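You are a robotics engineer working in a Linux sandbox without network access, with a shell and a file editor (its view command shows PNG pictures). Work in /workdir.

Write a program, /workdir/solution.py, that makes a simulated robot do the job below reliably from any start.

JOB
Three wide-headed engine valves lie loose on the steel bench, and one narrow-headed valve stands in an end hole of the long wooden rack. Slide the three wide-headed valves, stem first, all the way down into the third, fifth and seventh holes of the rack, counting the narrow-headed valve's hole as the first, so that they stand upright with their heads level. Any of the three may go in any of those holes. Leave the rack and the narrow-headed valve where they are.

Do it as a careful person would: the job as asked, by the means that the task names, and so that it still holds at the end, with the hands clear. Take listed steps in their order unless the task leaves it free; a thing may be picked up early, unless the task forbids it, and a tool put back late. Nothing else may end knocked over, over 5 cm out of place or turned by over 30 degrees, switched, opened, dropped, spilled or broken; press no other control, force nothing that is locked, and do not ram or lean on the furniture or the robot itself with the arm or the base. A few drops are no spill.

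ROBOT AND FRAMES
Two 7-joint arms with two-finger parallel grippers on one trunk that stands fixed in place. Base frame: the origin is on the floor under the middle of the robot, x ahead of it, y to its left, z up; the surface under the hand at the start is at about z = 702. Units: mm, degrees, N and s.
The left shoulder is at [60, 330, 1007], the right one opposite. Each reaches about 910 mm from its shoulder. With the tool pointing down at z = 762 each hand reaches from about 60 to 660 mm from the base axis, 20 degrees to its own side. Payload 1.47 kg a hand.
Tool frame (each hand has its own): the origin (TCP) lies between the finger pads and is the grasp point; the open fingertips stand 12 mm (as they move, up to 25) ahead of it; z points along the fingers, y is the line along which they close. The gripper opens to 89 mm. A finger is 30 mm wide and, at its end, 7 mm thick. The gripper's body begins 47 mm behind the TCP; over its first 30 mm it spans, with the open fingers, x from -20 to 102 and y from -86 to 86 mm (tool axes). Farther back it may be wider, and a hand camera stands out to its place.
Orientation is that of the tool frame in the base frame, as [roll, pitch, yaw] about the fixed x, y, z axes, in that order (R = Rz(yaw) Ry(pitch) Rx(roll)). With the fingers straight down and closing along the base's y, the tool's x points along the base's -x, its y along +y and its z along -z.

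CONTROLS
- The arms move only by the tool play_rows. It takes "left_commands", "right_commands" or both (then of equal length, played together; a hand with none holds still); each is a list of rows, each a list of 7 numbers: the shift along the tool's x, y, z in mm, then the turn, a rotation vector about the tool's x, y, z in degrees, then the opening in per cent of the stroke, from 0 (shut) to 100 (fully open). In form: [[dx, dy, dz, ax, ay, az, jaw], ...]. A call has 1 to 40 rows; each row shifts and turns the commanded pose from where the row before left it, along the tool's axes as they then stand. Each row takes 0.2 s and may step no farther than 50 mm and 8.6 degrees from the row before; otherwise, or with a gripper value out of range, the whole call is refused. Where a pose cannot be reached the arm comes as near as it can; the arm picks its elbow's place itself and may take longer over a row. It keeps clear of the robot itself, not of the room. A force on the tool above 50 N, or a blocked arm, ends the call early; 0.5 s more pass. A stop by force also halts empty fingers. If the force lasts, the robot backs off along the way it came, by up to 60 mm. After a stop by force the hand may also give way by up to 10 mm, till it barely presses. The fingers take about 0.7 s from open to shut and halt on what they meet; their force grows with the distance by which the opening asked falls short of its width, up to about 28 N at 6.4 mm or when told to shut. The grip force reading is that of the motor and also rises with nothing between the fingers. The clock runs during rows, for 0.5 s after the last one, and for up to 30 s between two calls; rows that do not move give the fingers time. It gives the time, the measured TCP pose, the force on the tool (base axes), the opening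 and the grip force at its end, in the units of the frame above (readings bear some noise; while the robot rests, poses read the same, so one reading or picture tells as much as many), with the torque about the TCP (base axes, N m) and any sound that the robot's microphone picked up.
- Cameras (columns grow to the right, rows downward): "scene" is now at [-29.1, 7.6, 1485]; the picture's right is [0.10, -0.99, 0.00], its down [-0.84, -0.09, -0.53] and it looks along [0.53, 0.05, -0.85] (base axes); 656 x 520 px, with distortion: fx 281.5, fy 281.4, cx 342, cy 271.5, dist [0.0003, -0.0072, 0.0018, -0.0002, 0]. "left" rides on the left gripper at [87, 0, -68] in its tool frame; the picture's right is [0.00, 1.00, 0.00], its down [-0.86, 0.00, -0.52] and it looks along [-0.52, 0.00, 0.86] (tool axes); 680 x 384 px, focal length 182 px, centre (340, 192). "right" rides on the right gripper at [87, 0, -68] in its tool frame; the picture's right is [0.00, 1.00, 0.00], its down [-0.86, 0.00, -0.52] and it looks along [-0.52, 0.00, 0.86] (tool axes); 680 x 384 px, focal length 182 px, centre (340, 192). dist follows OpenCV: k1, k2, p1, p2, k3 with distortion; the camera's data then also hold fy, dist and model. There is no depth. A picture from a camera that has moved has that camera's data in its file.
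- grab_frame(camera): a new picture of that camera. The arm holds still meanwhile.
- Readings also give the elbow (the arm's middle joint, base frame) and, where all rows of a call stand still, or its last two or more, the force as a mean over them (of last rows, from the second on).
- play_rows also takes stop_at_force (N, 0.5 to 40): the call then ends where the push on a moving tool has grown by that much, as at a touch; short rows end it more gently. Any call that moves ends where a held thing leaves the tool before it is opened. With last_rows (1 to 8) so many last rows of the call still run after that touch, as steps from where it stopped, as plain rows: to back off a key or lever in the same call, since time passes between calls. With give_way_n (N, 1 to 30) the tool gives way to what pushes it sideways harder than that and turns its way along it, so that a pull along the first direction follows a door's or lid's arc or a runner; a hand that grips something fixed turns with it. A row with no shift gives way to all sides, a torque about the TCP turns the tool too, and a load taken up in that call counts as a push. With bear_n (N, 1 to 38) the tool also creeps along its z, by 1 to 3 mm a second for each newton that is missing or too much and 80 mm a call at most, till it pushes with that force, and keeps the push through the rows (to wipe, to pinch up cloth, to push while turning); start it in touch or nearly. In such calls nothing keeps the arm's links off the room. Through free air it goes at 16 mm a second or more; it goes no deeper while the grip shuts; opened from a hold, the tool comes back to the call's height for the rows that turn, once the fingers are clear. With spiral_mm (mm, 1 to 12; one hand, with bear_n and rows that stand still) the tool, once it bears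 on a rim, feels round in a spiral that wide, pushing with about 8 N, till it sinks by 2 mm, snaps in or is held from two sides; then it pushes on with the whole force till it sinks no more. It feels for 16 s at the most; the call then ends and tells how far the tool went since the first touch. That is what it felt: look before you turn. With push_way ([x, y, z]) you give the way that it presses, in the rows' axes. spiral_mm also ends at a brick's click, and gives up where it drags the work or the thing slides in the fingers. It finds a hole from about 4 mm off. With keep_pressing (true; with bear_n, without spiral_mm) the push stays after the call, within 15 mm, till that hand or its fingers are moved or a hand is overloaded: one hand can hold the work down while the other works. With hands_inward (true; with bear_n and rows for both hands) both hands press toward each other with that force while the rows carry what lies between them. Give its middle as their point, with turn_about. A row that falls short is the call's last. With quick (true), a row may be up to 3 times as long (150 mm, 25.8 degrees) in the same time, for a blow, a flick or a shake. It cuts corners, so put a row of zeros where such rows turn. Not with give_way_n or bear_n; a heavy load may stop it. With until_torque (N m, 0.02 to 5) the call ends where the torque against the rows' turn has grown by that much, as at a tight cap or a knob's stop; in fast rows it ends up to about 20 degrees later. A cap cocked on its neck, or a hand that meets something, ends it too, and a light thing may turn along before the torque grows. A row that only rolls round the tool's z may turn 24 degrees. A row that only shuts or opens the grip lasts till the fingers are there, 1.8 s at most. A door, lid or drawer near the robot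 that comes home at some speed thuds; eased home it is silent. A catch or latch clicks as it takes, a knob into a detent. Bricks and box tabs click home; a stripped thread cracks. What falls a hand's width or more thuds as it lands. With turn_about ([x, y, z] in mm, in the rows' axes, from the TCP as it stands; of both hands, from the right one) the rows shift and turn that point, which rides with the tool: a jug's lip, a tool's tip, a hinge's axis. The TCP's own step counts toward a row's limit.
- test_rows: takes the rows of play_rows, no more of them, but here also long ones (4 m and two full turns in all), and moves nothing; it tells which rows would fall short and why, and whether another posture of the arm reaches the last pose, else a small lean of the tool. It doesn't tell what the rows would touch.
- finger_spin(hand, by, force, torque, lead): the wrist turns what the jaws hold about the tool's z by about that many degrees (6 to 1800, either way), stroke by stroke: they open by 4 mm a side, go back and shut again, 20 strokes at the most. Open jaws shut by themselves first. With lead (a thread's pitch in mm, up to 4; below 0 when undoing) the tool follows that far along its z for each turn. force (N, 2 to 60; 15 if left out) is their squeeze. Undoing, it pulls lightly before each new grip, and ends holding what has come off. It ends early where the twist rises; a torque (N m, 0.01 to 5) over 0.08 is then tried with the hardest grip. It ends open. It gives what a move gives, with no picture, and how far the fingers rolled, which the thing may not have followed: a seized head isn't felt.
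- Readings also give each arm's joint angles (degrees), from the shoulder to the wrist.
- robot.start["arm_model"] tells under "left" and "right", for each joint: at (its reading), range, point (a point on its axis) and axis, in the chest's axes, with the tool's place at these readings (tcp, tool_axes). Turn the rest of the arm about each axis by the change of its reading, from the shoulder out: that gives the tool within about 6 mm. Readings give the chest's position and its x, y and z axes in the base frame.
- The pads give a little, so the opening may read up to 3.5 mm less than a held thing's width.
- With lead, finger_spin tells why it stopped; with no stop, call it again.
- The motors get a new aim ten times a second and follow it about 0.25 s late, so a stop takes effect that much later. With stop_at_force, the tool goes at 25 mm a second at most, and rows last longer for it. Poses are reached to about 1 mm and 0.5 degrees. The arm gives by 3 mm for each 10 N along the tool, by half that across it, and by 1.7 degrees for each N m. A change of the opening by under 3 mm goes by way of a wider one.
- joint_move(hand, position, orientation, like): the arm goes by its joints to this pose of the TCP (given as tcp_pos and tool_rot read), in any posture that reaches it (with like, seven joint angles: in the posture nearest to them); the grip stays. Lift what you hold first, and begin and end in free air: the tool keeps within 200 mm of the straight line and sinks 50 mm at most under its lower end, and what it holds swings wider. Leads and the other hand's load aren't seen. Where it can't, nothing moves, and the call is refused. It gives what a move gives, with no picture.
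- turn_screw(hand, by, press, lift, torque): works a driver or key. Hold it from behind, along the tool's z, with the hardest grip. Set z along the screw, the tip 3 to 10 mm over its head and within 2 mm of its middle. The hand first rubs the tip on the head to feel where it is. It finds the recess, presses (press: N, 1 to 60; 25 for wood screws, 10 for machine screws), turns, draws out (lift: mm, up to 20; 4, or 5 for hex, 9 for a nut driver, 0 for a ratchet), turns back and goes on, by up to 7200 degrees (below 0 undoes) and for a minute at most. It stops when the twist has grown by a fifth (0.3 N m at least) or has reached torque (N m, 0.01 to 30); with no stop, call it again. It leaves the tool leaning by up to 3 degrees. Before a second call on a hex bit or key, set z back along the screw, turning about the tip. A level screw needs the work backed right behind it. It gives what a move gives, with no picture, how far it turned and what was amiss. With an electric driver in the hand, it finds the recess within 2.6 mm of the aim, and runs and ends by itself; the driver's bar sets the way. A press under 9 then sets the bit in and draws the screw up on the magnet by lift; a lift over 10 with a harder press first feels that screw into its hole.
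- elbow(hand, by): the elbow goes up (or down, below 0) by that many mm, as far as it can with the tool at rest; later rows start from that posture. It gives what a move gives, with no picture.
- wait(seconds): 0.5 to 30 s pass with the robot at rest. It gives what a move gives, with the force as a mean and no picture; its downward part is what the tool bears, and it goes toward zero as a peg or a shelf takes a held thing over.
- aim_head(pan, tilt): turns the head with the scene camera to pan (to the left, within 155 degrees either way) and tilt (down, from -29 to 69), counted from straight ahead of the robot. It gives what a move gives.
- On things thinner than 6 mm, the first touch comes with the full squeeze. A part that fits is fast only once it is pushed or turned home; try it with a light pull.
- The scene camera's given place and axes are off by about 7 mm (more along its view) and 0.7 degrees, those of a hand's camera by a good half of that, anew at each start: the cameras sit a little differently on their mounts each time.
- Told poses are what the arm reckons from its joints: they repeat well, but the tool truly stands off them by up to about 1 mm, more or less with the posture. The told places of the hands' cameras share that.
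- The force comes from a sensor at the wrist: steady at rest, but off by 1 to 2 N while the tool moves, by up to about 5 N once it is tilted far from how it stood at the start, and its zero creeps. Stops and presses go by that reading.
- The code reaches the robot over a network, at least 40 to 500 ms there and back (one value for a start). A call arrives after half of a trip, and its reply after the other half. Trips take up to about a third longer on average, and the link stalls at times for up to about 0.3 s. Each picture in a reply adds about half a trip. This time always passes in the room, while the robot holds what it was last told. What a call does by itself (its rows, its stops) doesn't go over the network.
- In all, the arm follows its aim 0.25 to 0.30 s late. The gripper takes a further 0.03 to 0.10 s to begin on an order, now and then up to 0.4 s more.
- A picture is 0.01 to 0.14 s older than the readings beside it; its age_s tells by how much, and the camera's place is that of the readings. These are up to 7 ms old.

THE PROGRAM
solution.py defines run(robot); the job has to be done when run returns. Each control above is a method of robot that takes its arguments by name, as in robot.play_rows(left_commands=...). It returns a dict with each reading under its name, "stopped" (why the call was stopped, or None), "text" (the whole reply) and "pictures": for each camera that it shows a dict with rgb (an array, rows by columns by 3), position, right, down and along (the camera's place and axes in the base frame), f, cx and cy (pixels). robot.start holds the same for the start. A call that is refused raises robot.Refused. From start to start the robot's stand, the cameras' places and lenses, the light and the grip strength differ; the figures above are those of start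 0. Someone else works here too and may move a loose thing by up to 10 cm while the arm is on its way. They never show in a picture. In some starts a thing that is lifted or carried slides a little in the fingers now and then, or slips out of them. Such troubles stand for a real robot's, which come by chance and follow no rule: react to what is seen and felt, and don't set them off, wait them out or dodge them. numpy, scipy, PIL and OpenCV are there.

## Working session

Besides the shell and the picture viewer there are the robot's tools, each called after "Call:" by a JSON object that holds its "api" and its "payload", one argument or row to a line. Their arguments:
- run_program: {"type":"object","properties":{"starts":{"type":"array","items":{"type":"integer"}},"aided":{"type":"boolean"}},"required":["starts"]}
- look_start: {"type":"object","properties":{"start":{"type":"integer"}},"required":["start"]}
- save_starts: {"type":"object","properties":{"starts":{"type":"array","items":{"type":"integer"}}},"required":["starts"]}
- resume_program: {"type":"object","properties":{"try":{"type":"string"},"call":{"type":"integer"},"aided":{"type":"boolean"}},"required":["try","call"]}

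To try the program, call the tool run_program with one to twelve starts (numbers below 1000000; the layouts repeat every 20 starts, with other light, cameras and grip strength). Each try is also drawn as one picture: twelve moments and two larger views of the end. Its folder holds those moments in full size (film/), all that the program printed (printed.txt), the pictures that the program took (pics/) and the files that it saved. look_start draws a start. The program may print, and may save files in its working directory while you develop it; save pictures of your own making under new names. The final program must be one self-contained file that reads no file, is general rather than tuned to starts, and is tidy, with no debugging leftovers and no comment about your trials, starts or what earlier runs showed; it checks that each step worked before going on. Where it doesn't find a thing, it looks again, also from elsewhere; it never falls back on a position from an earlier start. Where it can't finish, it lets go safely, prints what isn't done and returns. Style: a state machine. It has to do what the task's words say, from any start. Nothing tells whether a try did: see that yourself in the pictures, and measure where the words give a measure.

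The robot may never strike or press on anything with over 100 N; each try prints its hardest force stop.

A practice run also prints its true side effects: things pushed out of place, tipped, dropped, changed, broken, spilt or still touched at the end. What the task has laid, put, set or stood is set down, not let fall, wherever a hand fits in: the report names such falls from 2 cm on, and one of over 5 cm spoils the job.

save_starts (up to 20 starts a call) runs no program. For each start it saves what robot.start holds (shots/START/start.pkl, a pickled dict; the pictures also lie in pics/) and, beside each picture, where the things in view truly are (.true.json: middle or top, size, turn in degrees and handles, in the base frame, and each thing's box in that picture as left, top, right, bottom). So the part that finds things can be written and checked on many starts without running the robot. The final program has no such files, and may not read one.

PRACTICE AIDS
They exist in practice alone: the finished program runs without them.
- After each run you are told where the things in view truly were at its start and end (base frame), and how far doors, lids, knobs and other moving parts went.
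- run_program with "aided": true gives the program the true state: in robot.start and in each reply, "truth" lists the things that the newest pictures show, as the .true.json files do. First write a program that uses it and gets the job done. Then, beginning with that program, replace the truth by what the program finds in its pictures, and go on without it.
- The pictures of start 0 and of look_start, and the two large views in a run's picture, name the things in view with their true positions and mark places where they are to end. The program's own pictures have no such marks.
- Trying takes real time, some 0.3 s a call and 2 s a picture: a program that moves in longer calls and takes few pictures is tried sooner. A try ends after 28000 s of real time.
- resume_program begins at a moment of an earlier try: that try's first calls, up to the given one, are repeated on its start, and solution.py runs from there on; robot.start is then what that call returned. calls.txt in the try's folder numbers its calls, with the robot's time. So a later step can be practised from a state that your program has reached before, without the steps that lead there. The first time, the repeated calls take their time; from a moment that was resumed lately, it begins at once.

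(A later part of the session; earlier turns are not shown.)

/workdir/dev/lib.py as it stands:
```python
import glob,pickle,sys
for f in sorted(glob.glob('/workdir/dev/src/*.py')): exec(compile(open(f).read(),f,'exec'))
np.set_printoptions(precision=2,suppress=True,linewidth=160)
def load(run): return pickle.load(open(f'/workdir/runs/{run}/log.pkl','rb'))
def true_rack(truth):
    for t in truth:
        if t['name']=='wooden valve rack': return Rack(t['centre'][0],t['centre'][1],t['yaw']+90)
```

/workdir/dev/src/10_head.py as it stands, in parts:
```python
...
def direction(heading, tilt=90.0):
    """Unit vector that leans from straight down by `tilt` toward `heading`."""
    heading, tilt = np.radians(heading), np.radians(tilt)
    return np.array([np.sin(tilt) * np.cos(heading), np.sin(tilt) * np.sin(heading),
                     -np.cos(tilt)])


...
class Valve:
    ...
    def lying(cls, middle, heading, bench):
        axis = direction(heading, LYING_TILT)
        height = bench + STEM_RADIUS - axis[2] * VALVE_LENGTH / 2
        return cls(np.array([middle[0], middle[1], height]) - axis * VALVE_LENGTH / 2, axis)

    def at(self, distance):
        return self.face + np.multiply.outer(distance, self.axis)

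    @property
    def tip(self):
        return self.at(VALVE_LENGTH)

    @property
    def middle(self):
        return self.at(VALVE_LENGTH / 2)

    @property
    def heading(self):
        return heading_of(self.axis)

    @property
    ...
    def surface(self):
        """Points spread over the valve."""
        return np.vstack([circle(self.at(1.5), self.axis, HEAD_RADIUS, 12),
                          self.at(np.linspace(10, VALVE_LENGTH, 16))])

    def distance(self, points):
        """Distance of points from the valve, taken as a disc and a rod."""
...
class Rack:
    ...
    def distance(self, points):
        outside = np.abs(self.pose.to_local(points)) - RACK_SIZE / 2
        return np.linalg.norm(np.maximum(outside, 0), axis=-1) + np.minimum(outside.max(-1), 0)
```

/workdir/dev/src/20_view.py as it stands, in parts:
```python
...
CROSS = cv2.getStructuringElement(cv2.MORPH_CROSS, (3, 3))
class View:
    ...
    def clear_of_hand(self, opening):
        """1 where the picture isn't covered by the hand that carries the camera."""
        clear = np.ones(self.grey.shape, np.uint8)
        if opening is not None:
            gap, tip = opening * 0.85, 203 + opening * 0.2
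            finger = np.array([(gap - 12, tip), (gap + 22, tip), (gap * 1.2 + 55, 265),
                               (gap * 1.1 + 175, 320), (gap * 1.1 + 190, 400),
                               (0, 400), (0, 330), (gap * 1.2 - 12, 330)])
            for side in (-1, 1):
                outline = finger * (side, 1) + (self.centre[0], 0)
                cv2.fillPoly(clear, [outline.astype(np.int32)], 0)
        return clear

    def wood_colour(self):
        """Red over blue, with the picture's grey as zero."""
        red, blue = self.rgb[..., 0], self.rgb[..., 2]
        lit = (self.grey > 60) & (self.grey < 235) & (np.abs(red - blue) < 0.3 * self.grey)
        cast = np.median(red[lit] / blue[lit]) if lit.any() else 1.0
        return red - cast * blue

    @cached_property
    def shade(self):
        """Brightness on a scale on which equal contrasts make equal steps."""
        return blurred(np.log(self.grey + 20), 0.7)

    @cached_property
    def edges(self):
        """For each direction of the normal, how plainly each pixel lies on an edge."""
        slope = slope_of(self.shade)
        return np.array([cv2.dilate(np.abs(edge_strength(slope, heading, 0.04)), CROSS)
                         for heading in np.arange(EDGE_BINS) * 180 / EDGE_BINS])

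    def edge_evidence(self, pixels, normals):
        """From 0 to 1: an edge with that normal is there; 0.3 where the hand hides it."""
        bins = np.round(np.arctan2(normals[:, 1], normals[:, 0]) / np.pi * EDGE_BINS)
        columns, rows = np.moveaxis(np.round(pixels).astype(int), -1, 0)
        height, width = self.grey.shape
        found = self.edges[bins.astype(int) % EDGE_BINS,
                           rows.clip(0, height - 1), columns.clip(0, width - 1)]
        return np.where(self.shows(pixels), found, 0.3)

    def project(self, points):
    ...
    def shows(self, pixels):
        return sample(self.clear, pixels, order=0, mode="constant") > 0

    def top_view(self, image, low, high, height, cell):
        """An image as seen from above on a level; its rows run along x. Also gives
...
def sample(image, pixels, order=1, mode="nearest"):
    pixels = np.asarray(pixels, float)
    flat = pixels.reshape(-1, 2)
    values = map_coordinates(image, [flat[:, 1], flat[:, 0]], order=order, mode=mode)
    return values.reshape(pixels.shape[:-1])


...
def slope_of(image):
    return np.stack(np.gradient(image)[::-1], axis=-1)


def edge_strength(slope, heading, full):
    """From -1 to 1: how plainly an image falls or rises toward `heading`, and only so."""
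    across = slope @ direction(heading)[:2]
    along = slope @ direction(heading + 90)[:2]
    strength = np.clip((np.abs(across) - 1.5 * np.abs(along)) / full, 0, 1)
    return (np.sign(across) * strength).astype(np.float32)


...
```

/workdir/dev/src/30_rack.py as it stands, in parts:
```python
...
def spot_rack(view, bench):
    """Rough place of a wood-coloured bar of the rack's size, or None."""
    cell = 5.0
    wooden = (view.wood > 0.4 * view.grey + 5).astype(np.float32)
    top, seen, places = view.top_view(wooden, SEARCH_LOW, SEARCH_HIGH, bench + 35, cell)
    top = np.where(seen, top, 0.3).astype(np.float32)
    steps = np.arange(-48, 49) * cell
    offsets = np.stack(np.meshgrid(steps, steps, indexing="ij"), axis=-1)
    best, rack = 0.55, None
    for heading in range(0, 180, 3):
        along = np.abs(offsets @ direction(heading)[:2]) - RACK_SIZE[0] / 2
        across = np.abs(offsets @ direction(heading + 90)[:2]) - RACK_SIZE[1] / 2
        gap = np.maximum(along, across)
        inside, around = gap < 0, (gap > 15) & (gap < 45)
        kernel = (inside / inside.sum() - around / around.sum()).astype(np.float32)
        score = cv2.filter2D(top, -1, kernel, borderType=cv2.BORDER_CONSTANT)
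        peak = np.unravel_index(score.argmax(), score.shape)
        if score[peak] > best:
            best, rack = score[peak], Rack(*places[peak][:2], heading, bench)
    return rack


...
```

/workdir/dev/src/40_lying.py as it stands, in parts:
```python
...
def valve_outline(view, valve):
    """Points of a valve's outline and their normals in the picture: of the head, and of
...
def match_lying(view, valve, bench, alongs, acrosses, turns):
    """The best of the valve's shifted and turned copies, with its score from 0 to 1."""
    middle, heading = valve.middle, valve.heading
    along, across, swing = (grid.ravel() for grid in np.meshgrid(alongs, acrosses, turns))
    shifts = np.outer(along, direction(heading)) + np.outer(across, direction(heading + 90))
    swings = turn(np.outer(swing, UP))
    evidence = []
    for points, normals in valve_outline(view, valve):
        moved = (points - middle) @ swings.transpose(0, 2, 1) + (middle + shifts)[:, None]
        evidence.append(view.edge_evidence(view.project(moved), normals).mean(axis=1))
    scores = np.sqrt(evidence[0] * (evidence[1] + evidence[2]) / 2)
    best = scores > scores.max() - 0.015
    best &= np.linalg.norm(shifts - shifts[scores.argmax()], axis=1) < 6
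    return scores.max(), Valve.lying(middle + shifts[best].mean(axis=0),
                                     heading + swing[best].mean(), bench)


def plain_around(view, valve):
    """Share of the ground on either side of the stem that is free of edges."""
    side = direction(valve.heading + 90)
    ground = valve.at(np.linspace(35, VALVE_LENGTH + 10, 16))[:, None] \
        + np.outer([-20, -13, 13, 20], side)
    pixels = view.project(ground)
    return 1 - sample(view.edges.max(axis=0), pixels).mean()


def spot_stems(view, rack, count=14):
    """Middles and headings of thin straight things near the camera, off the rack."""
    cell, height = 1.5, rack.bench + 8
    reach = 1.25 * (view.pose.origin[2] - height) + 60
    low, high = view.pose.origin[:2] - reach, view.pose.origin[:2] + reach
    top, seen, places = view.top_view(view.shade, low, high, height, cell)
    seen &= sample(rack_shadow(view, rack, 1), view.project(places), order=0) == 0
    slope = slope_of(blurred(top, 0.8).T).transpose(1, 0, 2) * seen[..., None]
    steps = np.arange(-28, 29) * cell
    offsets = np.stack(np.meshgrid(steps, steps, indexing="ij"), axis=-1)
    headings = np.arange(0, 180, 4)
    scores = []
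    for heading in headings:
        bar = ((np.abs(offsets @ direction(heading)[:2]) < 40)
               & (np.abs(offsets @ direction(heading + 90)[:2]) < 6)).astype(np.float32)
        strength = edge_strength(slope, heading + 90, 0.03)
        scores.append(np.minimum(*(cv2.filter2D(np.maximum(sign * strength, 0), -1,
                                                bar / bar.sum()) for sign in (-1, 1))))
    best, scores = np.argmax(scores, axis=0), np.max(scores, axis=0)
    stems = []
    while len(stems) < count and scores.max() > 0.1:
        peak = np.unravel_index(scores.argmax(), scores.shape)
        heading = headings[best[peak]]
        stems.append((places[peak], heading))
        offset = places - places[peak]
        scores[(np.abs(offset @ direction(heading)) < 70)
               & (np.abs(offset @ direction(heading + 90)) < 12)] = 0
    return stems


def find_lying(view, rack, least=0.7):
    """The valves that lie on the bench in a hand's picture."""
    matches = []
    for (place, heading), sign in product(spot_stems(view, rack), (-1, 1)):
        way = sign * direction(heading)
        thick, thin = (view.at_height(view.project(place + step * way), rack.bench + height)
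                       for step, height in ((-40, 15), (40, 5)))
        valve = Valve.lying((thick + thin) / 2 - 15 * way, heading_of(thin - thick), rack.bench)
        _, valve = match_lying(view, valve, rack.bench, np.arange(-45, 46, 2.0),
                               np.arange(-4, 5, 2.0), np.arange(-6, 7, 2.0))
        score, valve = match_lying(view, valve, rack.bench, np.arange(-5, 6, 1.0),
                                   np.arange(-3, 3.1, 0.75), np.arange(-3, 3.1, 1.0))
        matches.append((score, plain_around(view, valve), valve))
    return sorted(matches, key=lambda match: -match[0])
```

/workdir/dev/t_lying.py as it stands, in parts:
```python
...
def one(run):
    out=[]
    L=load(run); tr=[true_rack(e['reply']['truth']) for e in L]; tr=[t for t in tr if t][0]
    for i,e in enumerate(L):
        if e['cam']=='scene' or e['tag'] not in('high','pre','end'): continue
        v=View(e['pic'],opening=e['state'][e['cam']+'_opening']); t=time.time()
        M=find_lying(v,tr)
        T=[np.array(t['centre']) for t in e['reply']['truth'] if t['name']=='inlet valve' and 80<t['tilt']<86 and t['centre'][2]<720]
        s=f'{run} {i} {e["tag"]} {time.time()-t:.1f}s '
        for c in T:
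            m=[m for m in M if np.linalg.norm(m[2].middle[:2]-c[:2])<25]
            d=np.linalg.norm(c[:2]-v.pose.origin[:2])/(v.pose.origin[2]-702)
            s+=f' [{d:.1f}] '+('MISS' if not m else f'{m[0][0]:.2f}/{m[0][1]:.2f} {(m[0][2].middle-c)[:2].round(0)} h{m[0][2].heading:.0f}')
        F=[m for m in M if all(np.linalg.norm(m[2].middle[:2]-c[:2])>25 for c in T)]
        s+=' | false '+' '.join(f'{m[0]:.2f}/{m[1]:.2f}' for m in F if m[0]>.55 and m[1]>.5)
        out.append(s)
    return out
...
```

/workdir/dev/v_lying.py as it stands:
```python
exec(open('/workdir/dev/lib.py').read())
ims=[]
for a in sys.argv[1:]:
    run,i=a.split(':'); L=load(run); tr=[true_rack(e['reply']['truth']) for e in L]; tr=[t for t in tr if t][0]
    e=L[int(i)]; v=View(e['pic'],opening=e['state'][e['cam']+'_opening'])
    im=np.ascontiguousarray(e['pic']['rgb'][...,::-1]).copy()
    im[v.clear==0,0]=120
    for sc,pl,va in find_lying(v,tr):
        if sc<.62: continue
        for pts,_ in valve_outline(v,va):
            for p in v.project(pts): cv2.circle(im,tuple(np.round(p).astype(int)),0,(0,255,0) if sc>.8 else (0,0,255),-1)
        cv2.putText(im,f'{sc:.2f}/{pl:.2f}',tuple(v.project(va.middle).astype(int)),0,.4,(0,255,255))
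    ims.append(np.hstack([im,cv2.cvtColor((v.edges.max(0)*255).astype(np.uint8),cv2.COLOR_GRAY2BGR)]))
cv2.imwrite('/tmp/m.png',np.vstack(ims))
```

View /tmp/m.png

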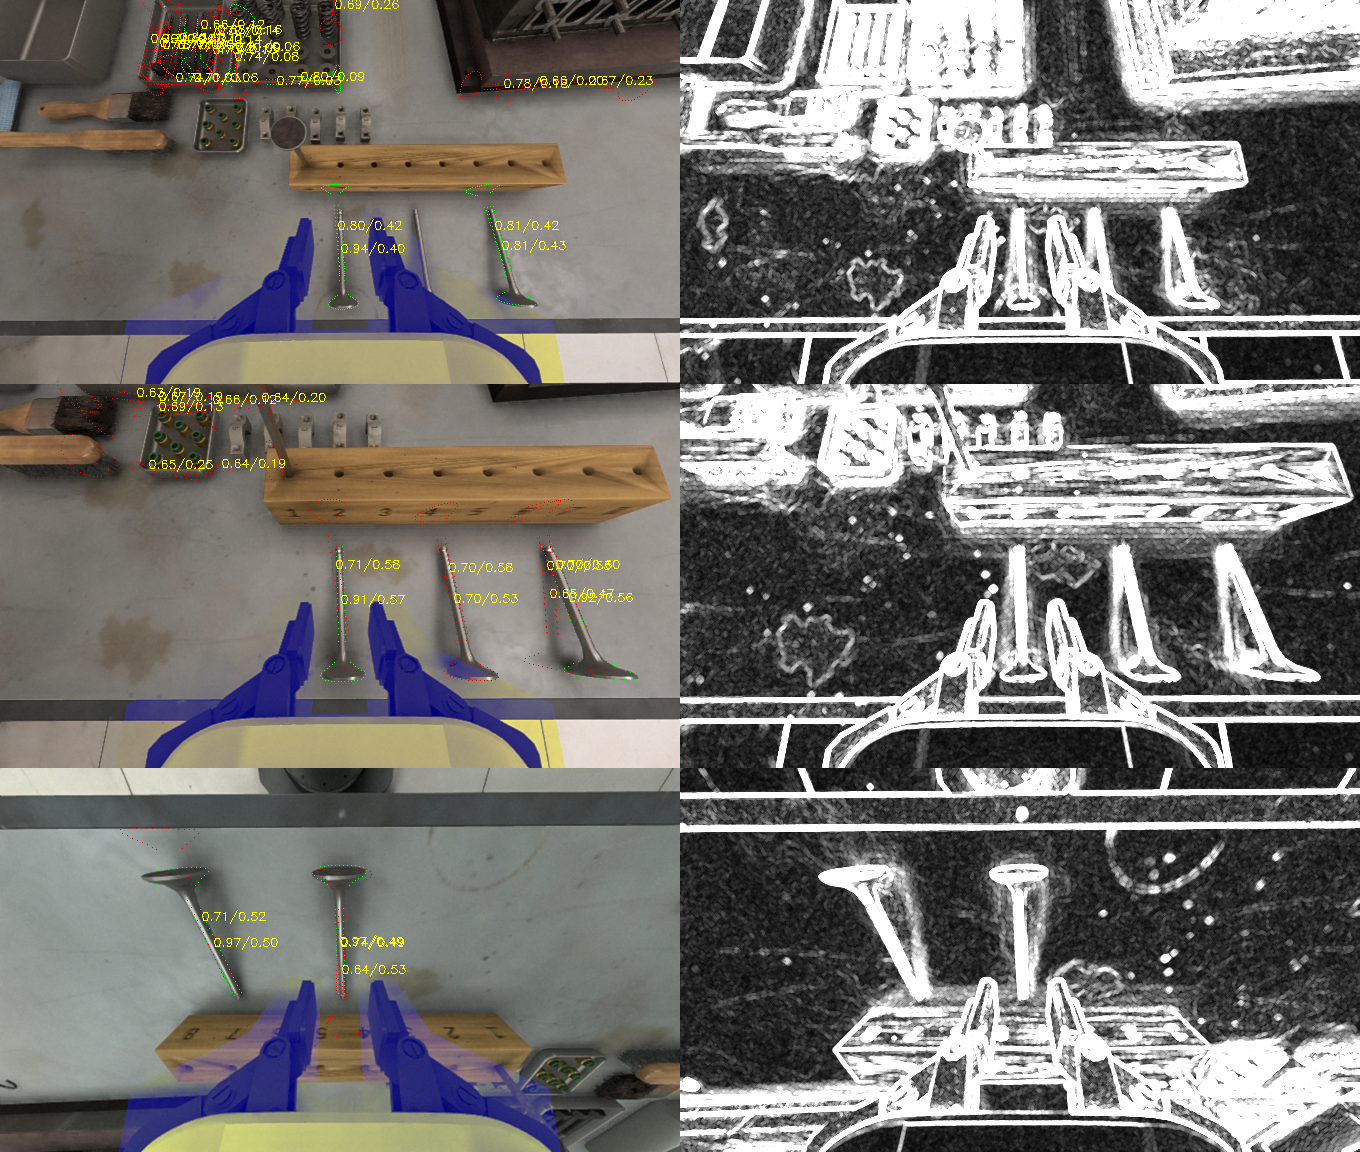

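```bash
cd /workdir/dev; python3 - <<'E'
p='src/20_view.py'; s=open(p).read()
s=s.replace('edge_strength(slope, heading, 0.04)','edge_strength(slope, heading, 0.07)')
s=s.replace('np.clip((np.abs(across) - 1.5 * np.abs(along)) / full, 0, 1)','np.clip((np.abs(across) - 1.5 * np.abs(along)) / full * 1.3 - 0.3, 0, 1)')
s=s.replace('''            finger = np.array([(gap - 12, tip), (gap + 22, tip), (gap * 1.2 + 55, 265),
                               (gap * 1.1 + 175, 320),''','''            finger = np.array([(gap - 6, tip), (gap + 22, tip), (gap * 1.2 + 42, 265),
                               (gap * 1.1 + 80, 300), (gap * 1.1 + 175, 330),''')
open(p,'w').write(s)
p='src/40_lying.py'; s=open(p).read()
s=s.replace('''    return 1 - sample(view.edges.max(axis=0), pixels).mean()''','''    return 1 - (sample(view.edges.max(axis=0), pixels) * view.shows(pixels)).mean()''')
s=s.replace('''    best, scores = np.argmax(scores, axis=0), np.max(scores, axis=0)
''','''    busy = cv2.blur((np.linalg.norm(slope, axis=-1) > 0.04).astype(np.float32), (41, 41))
    best, scores = np.argmax(scores, axis=0), np.max(scores, axis=0) * (1 - busy) ** 2
''').replace('scores.max() > 0.1:','scores.max() > 0.05:').replace('count=14','count=10').replace('heading + 90, 0.03)','heading + 90, 0.05)')
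s=s.replace('''        matches.append((score, plain_around(view, valve), valve))
    return sorted(matches, key=lambda match: -match[0])
''','''        if rack.distance(valve.surface()).min() > -8:
            matches.append((score, plain_around(view, valve), valve))
    kept = []
    for score, plain, valve in sorted(matches, key=lambda match: -match[0]):
        if all(np.median(other[2].distance(valve.surface()[12:])) > 3 for other in kept):
            kept.append((score, plain, valve))
    return kept
''')
open(p,'w').write(s)
E
sed -i 's/Pool(4)/Pool(2)/; s/m\[0\]>.55 and m\[1\]>.5/m[0]>.5 and m[1]>.3/' t_lying.py; OMP_NUM_THREADS=1 python3 t_lying.py 007_start0 007_start4 007_start7 005_start1 005_start3 005_start6 005_start2 005_start5 | cut -c5-
```

```text
start0 0 high 3.3s  [0.1] 0.89/0.90 [-1.  1.] h2 [0.4] 0.79/0.78 [-0. -0.] h2 [0.8] 0.84/0.82 [0. 2.] h4 | false 0.76/0.34 0.67/0.46 0.54/0.38 0.51/0.73 0.51/0.90 0.50/0.69
start0 1 pre 1.8s  [0.4] 0.88/0.94 [1. 1.] h1 [0.8] 0.89/0.89 [1. 1.] h3 [1.5] 0.77/0.81 [1. 1.] h2 | false 
start0 11 high 3.3s  [0.1] 0.87/0.91 [-0.  1.] h3 [0.4] 0.84/0.81 [-1. -0.] h2 | false 0.63/0.36 0.55/0.38 0.52/0.38 0.50/0.80
start0 12 pre 1.8s  [0.4] 0.90/0.94 [1. 0.] h1 [0.8] 0.86/0.89 [1. 2.] h3 | false 
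start0 16 high 3.3s  [0.5] 0.86/0.95 [-0.  1.] h65 [0.1] 0.90/0.89 [-1.  1.] h2 | false 0.68/0.32 0.59/0.33 0.57/0.78 0.56/0.38 0.55/0.35
start0 17 pre 1.8s  [0.9] 0.75/0.96 [2. 0.] h64 [0.4] 0.93/0.93 [1. 0.] h2 | false 
start0 27 end 3.2s  [0.2] 0.88/0.91 [0. 2.] h48 | false 0.77/0.31 0.71/0.33 0.62/0.65 0.53/0.36 0.51/0.79
start4 0 high 2.7s  [0.1] 0.88/0.82 [-4. -0.] h1 [0.4] 0.88/0.77 [-2. -1.] h1 [0.8] 0.88/0.75 [-3. -1.] h1 | false 0.66/0.79 0.60/0.50 0.60/0.88 0.59/0.81 0.56/0.43 0.55/0.30 0.54/0.31 0.54/0.41 0.54/0.50 0.53/0.79 0.53/0.44 0.52/0.39 0.51/0.60
start4 1 pre 1.3s  [0.4] 0.87/0.92 [-3.  0.] h2 [0.8] 0.91/0.83 [-3.  0.] h2 [1.5] 0.81/0.77 [-3. -0.] h1 | false 
start4 11 high 2.9s  [0.1] 0.91/0.86 [-4.  0.] h2 [0.4] 0.86/0.75 [-4. -1.] h1 | false 0.66/0.88 0.55/0.31 0.55/0.46 0.55/0.76
start4 12 pre 1.5s  [0.4] 0.89/0.89 [-4. -0.] h1 [0.8] 0.89/0.83 [-3.  1.] h2 | false 
start4 22 high 2.8s  [1.1] 0.47/0.76 [-10.   7.] h82 [0.1] 0.86/0.87 [-4.  1.] h2 | false 0.59/0.78 0.55/0.35 0.52/0.87
start4 23 pre 1.3s  [1.9] MISS [0.4] 0.87/0.91 [-3.  0.] h2 | false 
start4 33 end 2.6s  [0.9] MISS | false 0.63/0.42 0.62/0.72 0.58/0.39 0.55/0.35 0.54/0.36 0.53/0.46
start7 0 high 2.6s  [0.1] 0.96/0.86 [-4. -0.] h2 [0.4] 0.92/0.76 [-3.  0.] h2 [0.8] 0.92/0.75 [-2.  0.] h1 | false 0.73/0.77 0.71/0.46 0.66/0.88 0.61/0.81 0.57/0.79 0.56/0.45 0.55/0.31 0.53/0.52 0.52/0.31 0.51/0.56
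start7 1 pre 1.3s  [0.4] 0.93/0.93 [-4.  0.] h2 [0.8] 0.92/0.82 [-4.  2.] h2 [1.5] 0.79/0.79 [-3.  4.] h1 | false 0.53/0.89
start7 11 high 2.5s  [1.3] 1.00/0.79 [-5.  2.] h10 [0.1] 0.96/0.89 [-4.  1.] h2 [0.4] 0.95/0.78 [-3.  0.] h2 | false 0.74/0.34 0.66/0.88 0.57/0.44 0.56/0.50
start7 12 pre 1.3s  [2.5] MISS [0.4] 0.89/0.91 [-4.  0.] h2 [0.8] 0.88/0.84 [-3.  2.] h3 | false 
start7 16 high 2.6s  [1.3] MISS [0.5] 1.00/0.91 [-4. -1.] h84 [0.1] 0.93/0.88 [-4. -0.] h2 | false 0.68/0.31 0.64/0.88 0.63/0.78 0.61/0.39 0.55/0.39
start7 17 pre 1.3s  [2.6] MISS [1.0] 0.85/0.95 [-3. -0.] h82 [0.4] 0.95/0.89 [-4.  1.] h2 | false 
start7 27 end 2.8s  [1.1] MISS [0.3] 0.96/0.94 [-2. -1.] h82 | false 0.83/0.55 0.62/0.39 0.56/0.66 0.55/0.41 0.53/0.47 0.52/0.81
start1 0 high 3.2s  [0.1] 0.88/0.76 [ 1. -2.] h2 [0.4] 0.50/0.85 [3. 0.] h5 [0.9] 0.93/0.68 [ 2. -1.] h2 | false 0.77/0.32 0.68/0.41 0.63/0.57 0.60/0.54 0.59/0.37 0.58/0.53
start1 1 pre 1.8s  [0.0] 0.84/0.88 [ 1. -2.] h3 [0.6] 0.89/0.80 [ 1. -2.] h2 [1.2] 0.91/0.79 [ 1. -3.] h1 | false 
start1 13 high 3.1s  [0.1] 0.84/0.78 [ 2. -2.] h2 [0.4] 0.50/0.83 [3. 0.] h2 | false 0.78/0.39 0.76/0.32 0.73/0.77 0.65/0.31 0.56/0.52 0.55/0.53 0.51/0.46
start1 14 pre 1.8s  [0.0] 0.81/0.85 [ 1. -2.] h1 [0.6] 0.93/0.77 [ 1. -2.] h1 | false 
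start1 26 high 3.2s  [0.1] 0.88/0.74 [8. 0.] h1 | false 0.80/0.47 0.61/0.54 0.55/0.55 0.54/0.55 0.51/0.59 0.50/0.82 0.50/0.72 0.50/0.72
start1 27 pre 1.5s  [0.0] 0.85/0.88 [6. 1.] h2 | false 0.52/0.96 0.52/0.97
start1 39 end 2.4s  | false 0.82/0.42 0.63/0.53 0.57/0.51 0.55/0.37 0.54/0.94 0.52/0.91
start3 0 high 2.7s  [0.1] 0.77/0.81 [-4. -2.] h2 [0.4] 0.48/0.91 [ 1. -1.] h5 [0.9] MISS | false 0.75/0.47 0.72/0.47 0.69/0.43 0.66/0.80 0.63/0.39 0.62/0.43 0.59/0.56 0.57/0.36 0.56/0.42 0.52/0.68 0.51/0.47
start3 1 pre 1.8s  [0.0] 0.73/0.91 [-6. -2.] h2 [0.6] 0.88/0.83 [-5. -6.] h1 [1.2] 0.86/0.84 [-2. -8.] h2 | false 
start3 13 high 3.0s  [0.1] 0.83/0.83 [-3. -1.] h1 [0.4] 0.47/0.90 [-3. -0.] h-0 | false 0.71/0.52 0.68/0.82 0.65/0.60 0.55/0.72
start3 14 pre 1.8s  [0.0] 0.80/0.91 [-4. -3.] h1 [0.6] 0.86/0.82 [-5. -6.] h1 | false 
start3 26 high 3.3s  [0.1] 0.83/0.82 [-4. -1.] h1 | false 0.77/0.56 0.66/0.81 0.64/0.43 0.63/0.35 0.60/0.33 0.57/0.47 0.51/0.59 0.51/0.76
start3 27 pre 1.9s  [0.0] 0.68/0.90 [-18.  -2.] h1 | false 
start3 39 end 3.1s  | false 0.75/0.30 0.73/0.51 0.73/0.39 0.69/0.51 0.67/0.46 0.62/0.66 0.55/0.75 0.54/0.46
start6 0 high 2.4s  [0.1] 0.87/0.81 [ 0. -0.] h2 [0.4] 0.49/0.95 [-1.  5.] h4 [0.9] 0.88/0.79 [2. 9.] h3 | false 0.70/0.83 0.66/0.92 0.65/0.42 0.64/0.77 0.62/0.55 0.59/0.71 0.59/0.49 0.54/0.65 0.51/0.55 0.51/0.50
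start6 1 pre 1.4s  [0.0] 0.76/0.94 [ 1. -0.] h2 [0.6] 0.82/0.86 [2. 5.] h1 [1.2] 0.85/0.85 [ 3. 11.] h2 | false 0.55/0.94
start6 13 high 3.0s  [0.1] 0.88/0.81 [ 2. -1.] h2 [0.4] 0.52/0.88 [ 4. -1.] h4 | false 0.75/0.59 0.68/0.61 0.68/0.81 0.58/0.53 0.55/0.74
start6 14 pre 1.6s  [0.0] 0.87/0.94 [ 2. -1.] h1 [0.6] 0.92/0.84 [ 2. -1.] h-0 | false 
start6 26 high 2.6s  [0.1] 0.87/0.83 [ 3. -1.] h2 | false 0.76/0.54 0.67/0.81 0.62/0.35 0.54/0.39 0.52/0.60
start6 27 pre 1.3s  [0.0] 0.89/0.93 [ 1. -1.] h2 | false 
start6 39 end 2.5s  | false 0.77/0.43 0.74/0.59 0.70/0.35 0.69/0.50 0.66/0.60 0.57/0.58 0.55/0.76 0.55/0.62 0.53/0.51 0.50/0.48
start2 0 high 3.0s  [0.1] 0.82/0.79 [-3.  1.] h1 [0.4] 0.50/0.87 [2. 1.] h3 [0.9] 0.92/0.72 [-3. -2.] h3 | false 0.75/0.32 0.72/0.42 0.70/0.86 0.67/0.80 0.65/0.68 0.65/0.41 0.64/0.48 0.63/0.37 0.62/0.64 0.53/0.54 0.51/0.39 0.51/0.76
start2 1 pre 1.8s  [0.0] 0.85/0.89 [-3.  0.] h2 [0.6] 0.93/0.82 [-4. -4.] h1 [1.2] 0.92/0.81 [-2. -6.] h1 | false 0.51/0.81
start2 13 high 2.5s  [0.1] 0.78/0.84 [3. 1.] h1 [0.4] 0.46/0.95 [-0.  8.] h3 | false 0.73/0.54 0.69/0.84 0.68/0.49 0.55/0.70 0.52/0.51 0.52/0.52 0.51/0.97
start2 14 pre 1.4s  [0.0] 0.74/0.93 [ 2. -1.] h1 [0.6] 0.79/0.84 [3. 3.] h1 | false 
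start2 19 high 2.8s  [0.6] 0.91/0.71 [ 4. -2.] h-25 [0.1] 0.78/0.83 [4. 0.] h2 | false 0.79/0.57 0.64/0.81 0.60/0.33 0.57/0.34 0.55/0.34 0.52/0.70
start2 20 pre 1.8s  [0.8] 0.84/0.79 [ 3. -4.] h-24 [0.0] 0.72/0.90 [ 2. -1.] h1 | false 
start2 32 end 3.3s  [0.3] MISS | false 0.74/0.50 0.71/0.49 0.67/0.42 0.60/0.43 0.60/0.68 0.58/0.43 0.51/0.37
start5 0 high 3.2s  [0.1] 0.93/0.83 [-6.  2.] h2 [0.4] 0.50/0.89 [-3.  1.] h3 [0.9] 0.96/0.68 [-6. -5.] h3 | false 0.68/0.85 0.66/0.66 0.65/0.88 0.65/0.43 0.64/0.39 0.63/0.37 0.61/0.59 0.59/0.78 0.51/0.57 0.50/0.56
start5 1 pre 1.8s  [0.0] 0.83/0.91 [-6.  1.] h2 [0.6] 0.93/0.81 [-6. -5.] h1 [1.2] 0.92/0.81 [-7. -9.] h2 | false 0.57/0.84 0.54/0.75
start5 13 high 3.2s  [0.1] 0.87/0.85 [6. 2.] h3 [0.4] 0.50/0.89 [6. 1.] h5 | false 0.73/0.51 0.72/0.67 0.70/0.45 0.66/0.34 0.61/0.48 0.56/0.74 0.55/0.67
start5 14 pre 1.8s  [0.0] 0.79/0.93 [3. 1.] h3 [0.6] 0.93/0.81 [5. 0.] h1 | false 
start5 26 high 3.3s  [0.1] 0.87/0.77 [5. 1.] h2 | false 0.79/0.63 0.64/0.32 0.60/0.52 0.55/0.73 0.55/0.33 0.54/0.65
start5 27 pre 1.8s  [0.0] 0.83/0.90 [4. 1.] h1 | false 
start5 39 end 3.3s  | false 0.75/0.48 0.72/0.60 0.63/0.61 0.61/0.36 0.57/0.67 0.56/0.52 0.55/0.73 0.52/0.56 0.50/0.45
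```

```bash
cd /workdir/dev; sed -i 's/if sc<.62: continue/if sc<.62 or pl<.5: continue/; s/ims.append(np.hstack.*/ims.append(im)/; s/np.vstack(ims))/np.vstack([np.hstack(ims[i:i+2]) for i in range(0,len(ims),2)]))/' v_lying.py; python3 v_lying.py 007_start7:0 005_start1:13 005_start2:0 005_start2:32 005_start3:27 007_start7:27
```

```text
(no output)
```

View /tmp/m.png

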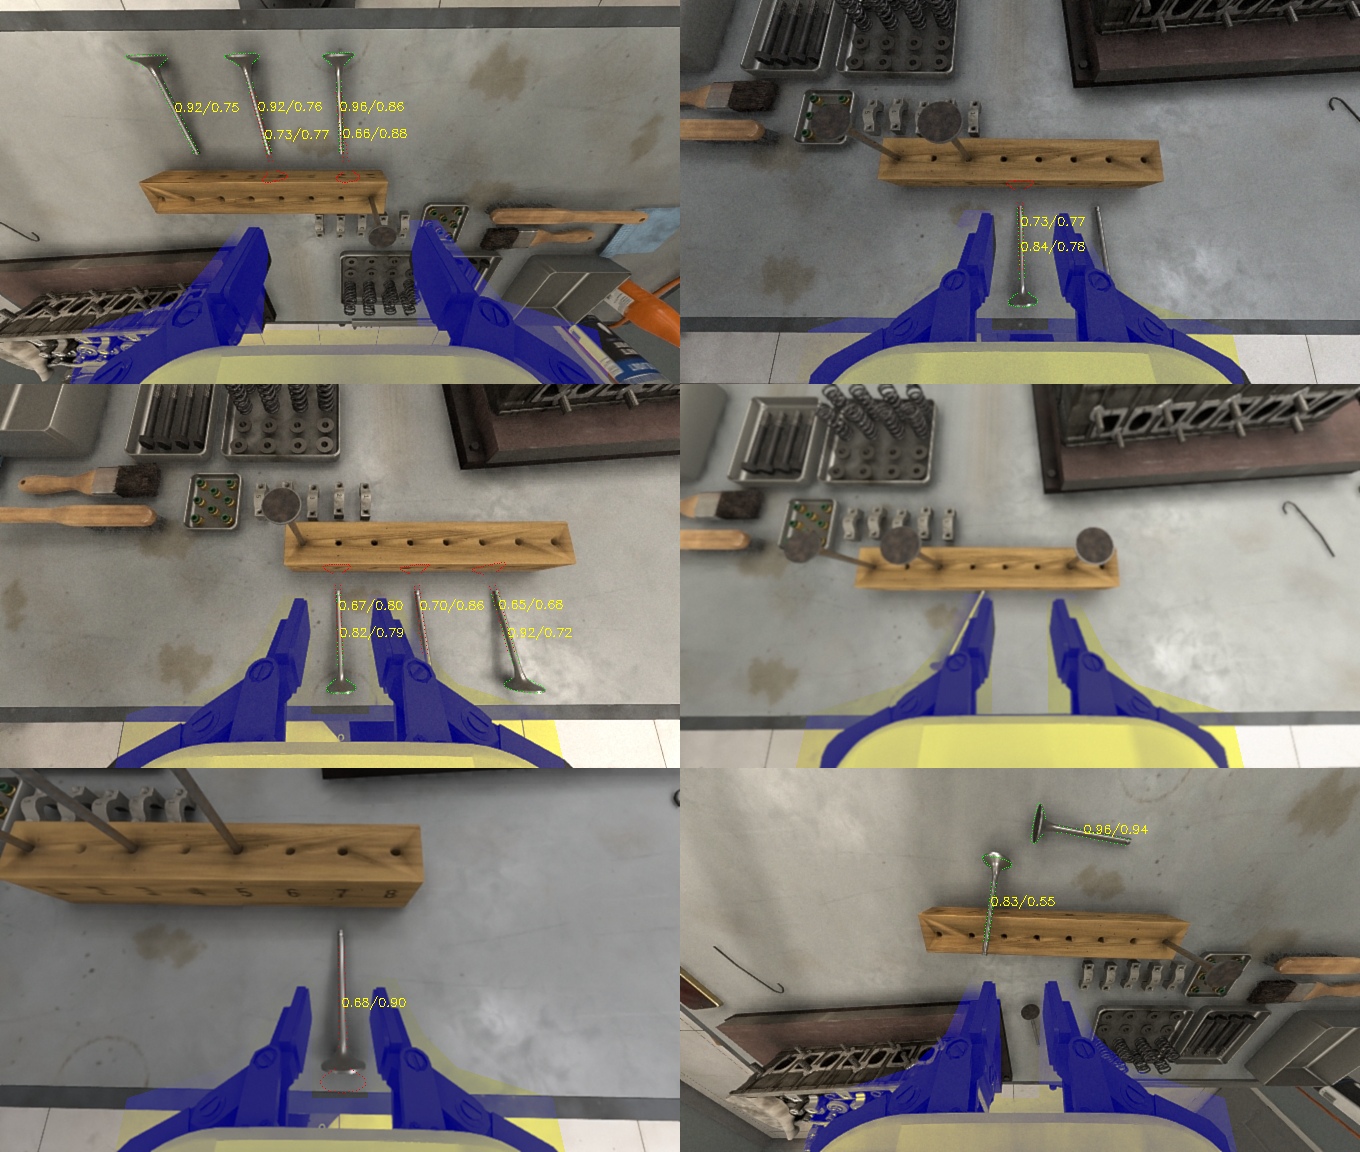

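```bash
cd /workdir/dev; python3 - <<'E'
p='src/20_view.py'; s=open(p).read()
s=s.replace('edge_strength(slope, heading, 0.07)','edge_strength(slope, heading, 0.045)')
s=s.replace('''    def edge_evidence(''','''    @cached_property
    def busy(self):
        """1 at strong edges."""
        strong = np.linalg.norm(slope_of(self.shade), axis=-1) > 0.055
        return cv2.dilate(strong.astype(np.uint8), CROSS) * self.clear

    def edge_evidence(''')
s=s.replace('''    def wood_colour(self):''','''    @property
    def wooden(self):
        return (self.wood > 0.4 * self.grey + 5).astype(np.float32)

    def wood_colour(self):''')
open(p,'w').write(s)
p='src/30_rack.py'; s=open(p).read()
s=s.replace('''    wooden = (view.wood > 0.4 * view.grey + 5).astype(np.float32)
    top, seen, places = view.top_view(wooden,''','''    top, seen, places = view.top_view(view.wooden,''')
open(p,'w').write(s)
p='src/40_lying.py'; s=open(p).read()
a=s.index('    evidence = []'); b=s.index('    best = scores >')
s=s[:a]+'''    parts = [(view.project((points - middle) @ swings.transpose(0, 2, 1)
                           + (middle + shifts)[:, None]), normals)
             for points, normals in valve_outline(view, valve)]
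    head, left, right = (view.edge_evidence(*part).mean(axis=1) for part in parts)
    rim, normals = parts[0]
    inside = rim + (rim.mean(axis=1, keepdims=True) - rim) * 0.35
    darker = sample(view.shade, rim + 3 * normals, 0) - sample(view.shade, inside, 0)
    head = 0.6 * head + 0.4 * np.clip(darker / 0.12, 0, 1).mean(axis=1)
    head *= 1 - sample(view.wooden, inside, 0).mean(axis=1)
    scores = np.sqrt(head * (left + right) / 2)
'''+s[b:]
a=s.index('    pixels = view.project(ground)'); b=s.index('def spot_stems')
s=s[:a]+'''    return 1 - sample(view.busy, view.project(ground), 0).mean()


def same_stem(one, other):
    """Whether two matches lie on one line and overlap."""
    offset = (other.at(np.linspace(0, VALVE_LENGTH, 14)) - one.middle)[:, :2]
    return np.sum((np.abs(offset @ direction(one.heading)[:2]) < VALVE_LENGTH / 2)
                  & (np.abs(offset @ direction(one.heading + 90)[:2]) < 8)) >= 4


'''+s[b:]
s=s.replace("if all(np.median(other[2].distance(valve.surface()[12:])) > 3 for other in kept):","if not any(same_stem(other[2], valve) for other in kept):")
open(p,'w').write(s)
E
sed -i 's/m\[0\]>.5 and m\[1\]>.3/m[0]>.62 and m[1]>.45/' t_lying.py; OMP_NUM_THREADS=1 python3 t_lying.py 007_start0 007_start4 007_start7 005_start1 005_start3 005_start6 005_start2 005_start5 | cut -c10- | sed 's/\[ *-\?[0-9]*\. *-\?[0-9]*\.\]//g'
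```

```text
0 0 high 2.8s  [0.1] 0.92/1.00  h2 [0.4] 0.87/0.91  h1 [0.8] 0.93/0.91  h2 | false 0.76/0.73 0.72/0.89
0 1 pre 1.3s  [0.4] 0.92/1.00  h1 [0.8] 0.93/0.94  h4 [1.5] 0.84/0.89  h1 | false 
0 11 high 3.1s  [0.1] 0.91/1.00  h2 [0.4] 0.89/0.92  h1 | false 0.80/0.50 0.75/0.62 0.72/0.45
0 12 pre 1.7s  [0.4] 0.93/1.00  h2 [0.8] 0.91/0.94  h3 | false 
0 16 high 3.2s  [0.5] 0.97/1.00  h64 [0.1] 0.91/1.00  h2 | false 0.85/0.47 0.76/0.45 0.64/0.80
0 17 pre 1.5s  [0.9] 0.87/1.00  h64 [0.4] 0.95/1.00  h2 | false 
0 27 end 3.4s  [0.2] 0.94/1.00  h48 | false 0.84/0.50 0.78/0.70 0.77/0.59 0.75/0.92 0.74/0.70
4 0 high 2.9s  [0.1] 0.88/0.97  h1 [0.4] 0.92/0.91  h1 [0.8] 0.93/0.81  h1 | false 0.80/0.52 0.78/0.52 0.76/0.52 0.72/0.92 0.70/0.61 0.68/0.75
4 1 pre 1.3s  [0.4] 0.89/1.00  h2 [0.8] 0.93/0.89  h2 [1.5] 0.87/0.84  h-1 | false 
4 11 high 2.8s  [0.1] 0.89/0.98  h2 [0.4] 0.88/0.91  h-1 | false 0.74/0.53
4 12 pre 1.4s  [0.4] 0.91/1.00  h2 [0.8] 0.94/0.91  h2 | false 
4 22 high 2.7s  [1.1] 0.59/0.81  h82 [0.1] 0.90/0.98  h2 | false 0.80/0.52 0.64/0.81
4 23 pre 1.5s  [1.9] MISS [0.4] 0.90/1.00  h2 | false 
4 33 end 2.8s  [0.9] MISS | false 0.76/0.53 0.75/0.52 0.72/0.45
7 0 high 3.2s  [0.1] 0.92/1.00  h2 [0.4] 0.88/0.92  h2 [0.8] 0.93/0.91  h2 | false 0.88/0.64 0.79/0.77 0.63/0.67
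7 1 pre 1.8s  [0.4] 0.94/1.00  h2 [0.8] 0.94/0.91  h3 [1.5] 0.85/0.88  h1 | false 
7 11 high 3.2s  [1.3] 1.00/0.98  h10 [0.1] 0.92/1.00  h3 [0.4] 0.90/0.92  h1 | false 0.80/0.64 0.79/0.53 0.74/0.53
7 12 pre 1.7s  [2.5] MISS [0.4] 0.92/1.00  h2 [0.8] 0.92/0.91  h2 | false 
7 16 high 2.9s  [1.3] MISS [0.5] 1.00/1.00  h83 [0.1] 0.92/1.00  h2 | false 0.76/0.56 0.67/0.83
7 17 pre 1.4s  [2.6] MISS [1.0] 0.95/1.00  h82 [0.4] 0.96/1.00  h2 | false 
7 27 end 3.1s  [1.1] MISS [0.3] 0.97/1.00  h83 | false 0.87/0.69 0.84/0.61 0.79/0.62 0.73/0.55
1 0 high 3.4s  [0.1] 0.92/0.98  h2 [0.4] 0.63/0.91  h0 [0.9] 0.96/0.81  h2 | false 0.83/0.45 0.82/0.69 0.72/0.80
1 1 pre 1.7s  [0.0] 0.89/1.00  h2 [0.6] 0.93/0.84  h1 [1.2] 0.95/0.86  h1 | false 
1 13 high 2.6s  [0.1] 0.92/0.94  h3 [0.4] 0.62/1.00  h1 | false 0.85/0.50 0.82/0.58 0.79/0.70
1 14 pre 1.6s  [0.0] 0.88/1.00  h2 [0.6] 0.95/0.83  h1 | false 
1 26 high 2.7s  [0.1] 0.93/0.95  h2 | false 0.86/0.61 0.78/0.78 0.71/0.64 0.69/0.73
1 27 pre 1.9s  [0.0] 0.89/0.98  h3 | false 
1 39 end 3.3s  | false 0.87/0.48 0.80/0.69 0.73/0.58
3 0 high 3.4s  [0.1] 0.87/1.00  h2 [0.4] 0.65/0.97  h2 [0.9] MISS | false 0.84/0.58 0.82/0.64 0.76/0.92 0.75/0.59 0.75/0.52 0.69/0.92 0.68/0.62
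3 1 pre 1.7s  [0.0] 0.85/1.00  h3 [0.6] 0.93/0.91  h0 [1.2] 0.93/0.86  h0 | false 
3 13 high 2.5s  [0.1] 0.90/1.00  h1 [0.4] 0.60/0.98  h-2 | false 0.84/0.78 0.78/0.94 0.77/0.80 0.69/0.98 0.69/0.62
3 14 pre 1.6s  [0.0] 0.89/1.00  h0 [0.6] 0.92/0.89  h1 | false 
3 26 high 3.2s  [0.1] 0.90/1.00  h1 | false 0.86/0.72 0.77/0.98 0.75/0.45 0.72/0.95 0.69/0.53
3 27 pre 1.9s  [0.0] 0.85/1.00  h1 | false 
3 39 end 3.2s  | false 0.84/0.80 0.80/0.56 0.80/0.70 0.76/0.88 0.66/0.98 0.65/0.55
6 0 high 3.2s  [0.1] 0.91/1.00  h3 [0.4] 0.73/0.94  h-173 [0.9] 0.95/0.89  h3 | false 0.79/0.67 0.74/0.75 0.70/0.97 0.65/0.75
6 1 pre 1.9s  [0.0] 0.84/1.00  h2 [0.6] 0.90/0.92  h1 [1.2] 0.90/0.89  h1 | false 
6 13 high 3.2s  [0.1] 0.93/0.91  h1 [0.4] MISS | false 0.82/0.78 0.78/0.73 0.74/0.95 0.72/0.64 0.68/0.92 0.68/0.94
6 14 pre 1.9s  [0.0] 0.91/1.00  h2 [0.6] 0.93/0.92  h0 | false 
6 26 high 3.3s  [0.1] 0.93/1.00  h2 | false 0.85/0.62 0.77/0.95 0.73/0.89 0.70/0.47
6 27 pre 1.8s  [0.0] 0.90/1.00  h2 | false 
6 39 end 2.8s  | false 0.84/0.86 0.81/0.69 0.77/0.95 0.77/0.59 0.70/0.52 0.68/1.00
2 0 high 2.6s  [0.1] 0.92/0.95  h2 [0.4] MISS [0.9] 0.97/0.83  h3 | false 0.83/0.45 0.80/0.53 0.78/0.58 0.78/0.88 0.71/0.88 0.68/0.59 0.67/0.94
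2 1 pre 1.4s  [0.0] 0.90/1.00  h2 [0.6] 0.94/0.91  h2 [1.2] 0.97/0.88  h1 | false 
2 13 high 2.7s  [0.1] 0.87/0.94  h2 [0.4] MISS | false 0.84/0.78 0.79/0.66 0.77/0.97 0.69/1.00 0.62/0.70
2 14 pre 1.9s  [0.0] 0.85/1.00  h2 [0.6] 0.88/0.92  h0 | false 
2 19 high 3.2s  [0.6] 0.95/0.86  h-25 [0.1] 0.89/0.92  h1 | false 0.86/0.73 0.79/0.92 0.75/0.52 0.73/0.95 0.64/1.00
2 20 pre 1.9s  [0.8] 0.93/0.91  h-25 [0.0] 0.83/1.00  h2 | false 
2 32 end 3.4s  [0.3] MISS | false 0.84/0.56 0.83/0.67 0.78/0.58 0.78/0.56 0.77/0.88 0.75/0.94 0.69/0.75 0.68/0.80 0.68/0.75
5 0 high 2.7s  [0.1] 0.96/0.92  h2 [0.4] 0.63/0.91  h3 [0.9] 0.98/0.81  h2 | false 0.75/0.91 0.74/0.59 0.74/0.78 0.72/0.58
5 1 pre 1.6s  [0.0] 0.93/1.00  h2 [0.6] 0.97/0.89  h1 [1.2] 0.96/0.89  h2 | false 
5 13 high 2.8s  [0.1] 0.94/0.92  h2 [0.4] MISS | false 0.83/0.70 0.80/0.89 0.78/0.97 0.72/0.52 0.68/0.89
5 14 pre 1.6s  [0.0] 0.88/1.00  h2 [0.6] 0.94/0.89  h1 | false 
5 26 high 2.9s  [0.1] 0.92/0.89  h2 | false 0.86/0.78 0.80/0.91 0.75/0.91
5 27 pre 1.6s  [0.0] 0.91/1.00  h2 | false 
5 39 end 2.8s  | false 0.84/0.58 0.78/0.47 0.78/0.95 0.77/0.64 0.74/0.83 0.71/0.89 0.69/0.88
```

```bash
cd /workdir/dev; python3 - <<'E'
p='src/20_view.py'; s=open(p).read()
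a=s.index('    @cached_property\n    def busy'); b=s.index('    def edge_evidence')
s=s[:a]+'''    @cached_property
    def bare(self):
        """1 where the picture is smooth and about as bright as most of it: bare bench."""
        strong = np.linalg.norm(slope_of(self.shade), axis=-1) > 0.055
        smooth = cv2.dilate(strong.astype(np.uint8), CROSS) == 0
        usual = np.median(self.shade[smooth & (self.clear > 0)])
        return (smooth & (self.shade > usual - 0.4)).astype(np.float32)

'''+s[b:]
open(p,'w').write(s)
p='src/40_lying.py'; s=open(p).read()
a=s.index('def plain_around'); b=s.index('def same_stem')
s=s[:a]+'''def bare_around(view, valve):
    """Share of the ground on either side of the stem that is bare bench."""
    sides = np.outer([-22, -14, 14, 22], direction(valve.heading + 90))
    pixels = view.project(valve.at(np.linspace(40, VALVE_LENGTH + 5, 16))[:, None] + sides)
    return np.where(view.shows(pixels), sample(view.bare, pixels, 0), 0.7).mean()


'''+s[b:]
s=s.replace('plain_around','bare_around')
open(p,'w').write(s)
E
sed -i 's/m\[0\]>.62 and m\[1\]>.45/m[0]>.7 and m[1]>.45/' t_lying.py; OMP_NUM_THREADS=1 python3 t_lying.py 007_start0 007_start4 007_start7 005_start1 005_start3 005_start6 005_start2 005_start5 | cut -c10- | sed 's/\[ *-\?[0-9]*\. *-\?[0-9]*\.\]//g; s/ h-\?[0-9]*//g; s/[0-9].[0-9]s//' | grep -v pre
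```

```text
0 0igh   [0.1] 0.92/1.00  [0.4] 0.87/0.89  [0.8] 0.93/0.91  | false 0.76/0.59 0.72/0.94
0 11igh   [0.1] 0.91/1.00  [0.4] 0.89/0.91  | false 
0 16igh   [0.5] 0.97/0.98  [0.1] 0.91/1.00  | false 
0 27 end   [0.2] 0.94/1.00  | false 0.75/0.72
4 0igh   [0.1] 0.88/1.00  [0.4] 0.92/0.89  [0.8] 0.93/0.84  | false 0.78/0.58 0.72/0.95 0.70/0.62
4 11igh   [0.1] 0.89/1.00  [0.4] 0.88/0.89  | false 
4 22igh   [1.1] 0.59/0.57  [0.1] 0.90/0.98  | false 
4 33 end   [0.9] MISS | false 
7 0igh   [0.1] 0.92/1.00  [0.4] 0.88/0.91  [0.8] 0.93/0.89  | false 0.79/0.70
7 11igh   [1.3] 1.00/0.98  [0.1] 0.92/1.00  [0.4] 0.90/0.95  | false 0.79/0.49
7 16igh   [1.3] MISS [0.5] 1.00/1.00  [0.1] 0.92/1.00  | false 
7 27 end   [1.1] MISS [0.3] 0.97/1.00  | false 0.84/0.48
1 0igh   [0.1] 0.92/1.00  [0.4] 0.63/0.87  [0.9] 0.96/0.80  | false 0.72/0.92
1 13igh   [0.1] 0.92/0.97  [0.4] 0.62/0.94  | false 
1 26igh   [0.1] 0.93/0.98  | false 
1 39 end   | false 
3 0igh   [0.1] 0.87/1.00  [0.4] 0.65/0.90  [0.9] MISS | false 
3 13igh   [0.1] 0.90/1.00  [0.4] 0.60/0.91  | false 0.84/0.45 0.78/0.45
3 26igh   [0.1] 0.90/1.00  | false 0.77/0.50
3 39 end   | false 0.84/0.45 0.76/0.50
6 0igh   [0.1] 0.91/1.00  [0.4] 0.73/0.81  [0.9] 0.95/0.92  | false 0.70/0.47
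6 13igh   [0.1] 0.93/0.89  [0.4] MISS | false 0.74/0.47
6 26igh   [0.1] 0.93/1.00  | false 0.77/0.50
6 39 end   | false 0.84/0.47 0.77/0.50
2 0igh   [0.1] 0.92/0.97  [0.4] MISS [0.9] 0.97/0.84  | false 0.71/0.91
2 13igh   [0.1] 0.87/0.94  [0.4] MISS | false 0.77/0.45
2 19igh   [0.6] 0.95/0.78  [0.1] 0.89/0.92  | false 0.79/0.50 0.73/0.45
2 32 end   [0.3] MISS | false 0.84/0.45 0.77/0.53 0.75/0.47
5 0igh   [0.1] 0.96/1.00  [0.4] 0.63/0.85  [0.9] 0.98/0.80  | false 0.74/0.80
5 13igh   [0.1] 0.94/0.92  [0.4] MISS | false 
5 26igh   [0.1] 0.92/0.86  | false 
5 39 end   | false 0.78/0.50 0.77/0.64
```

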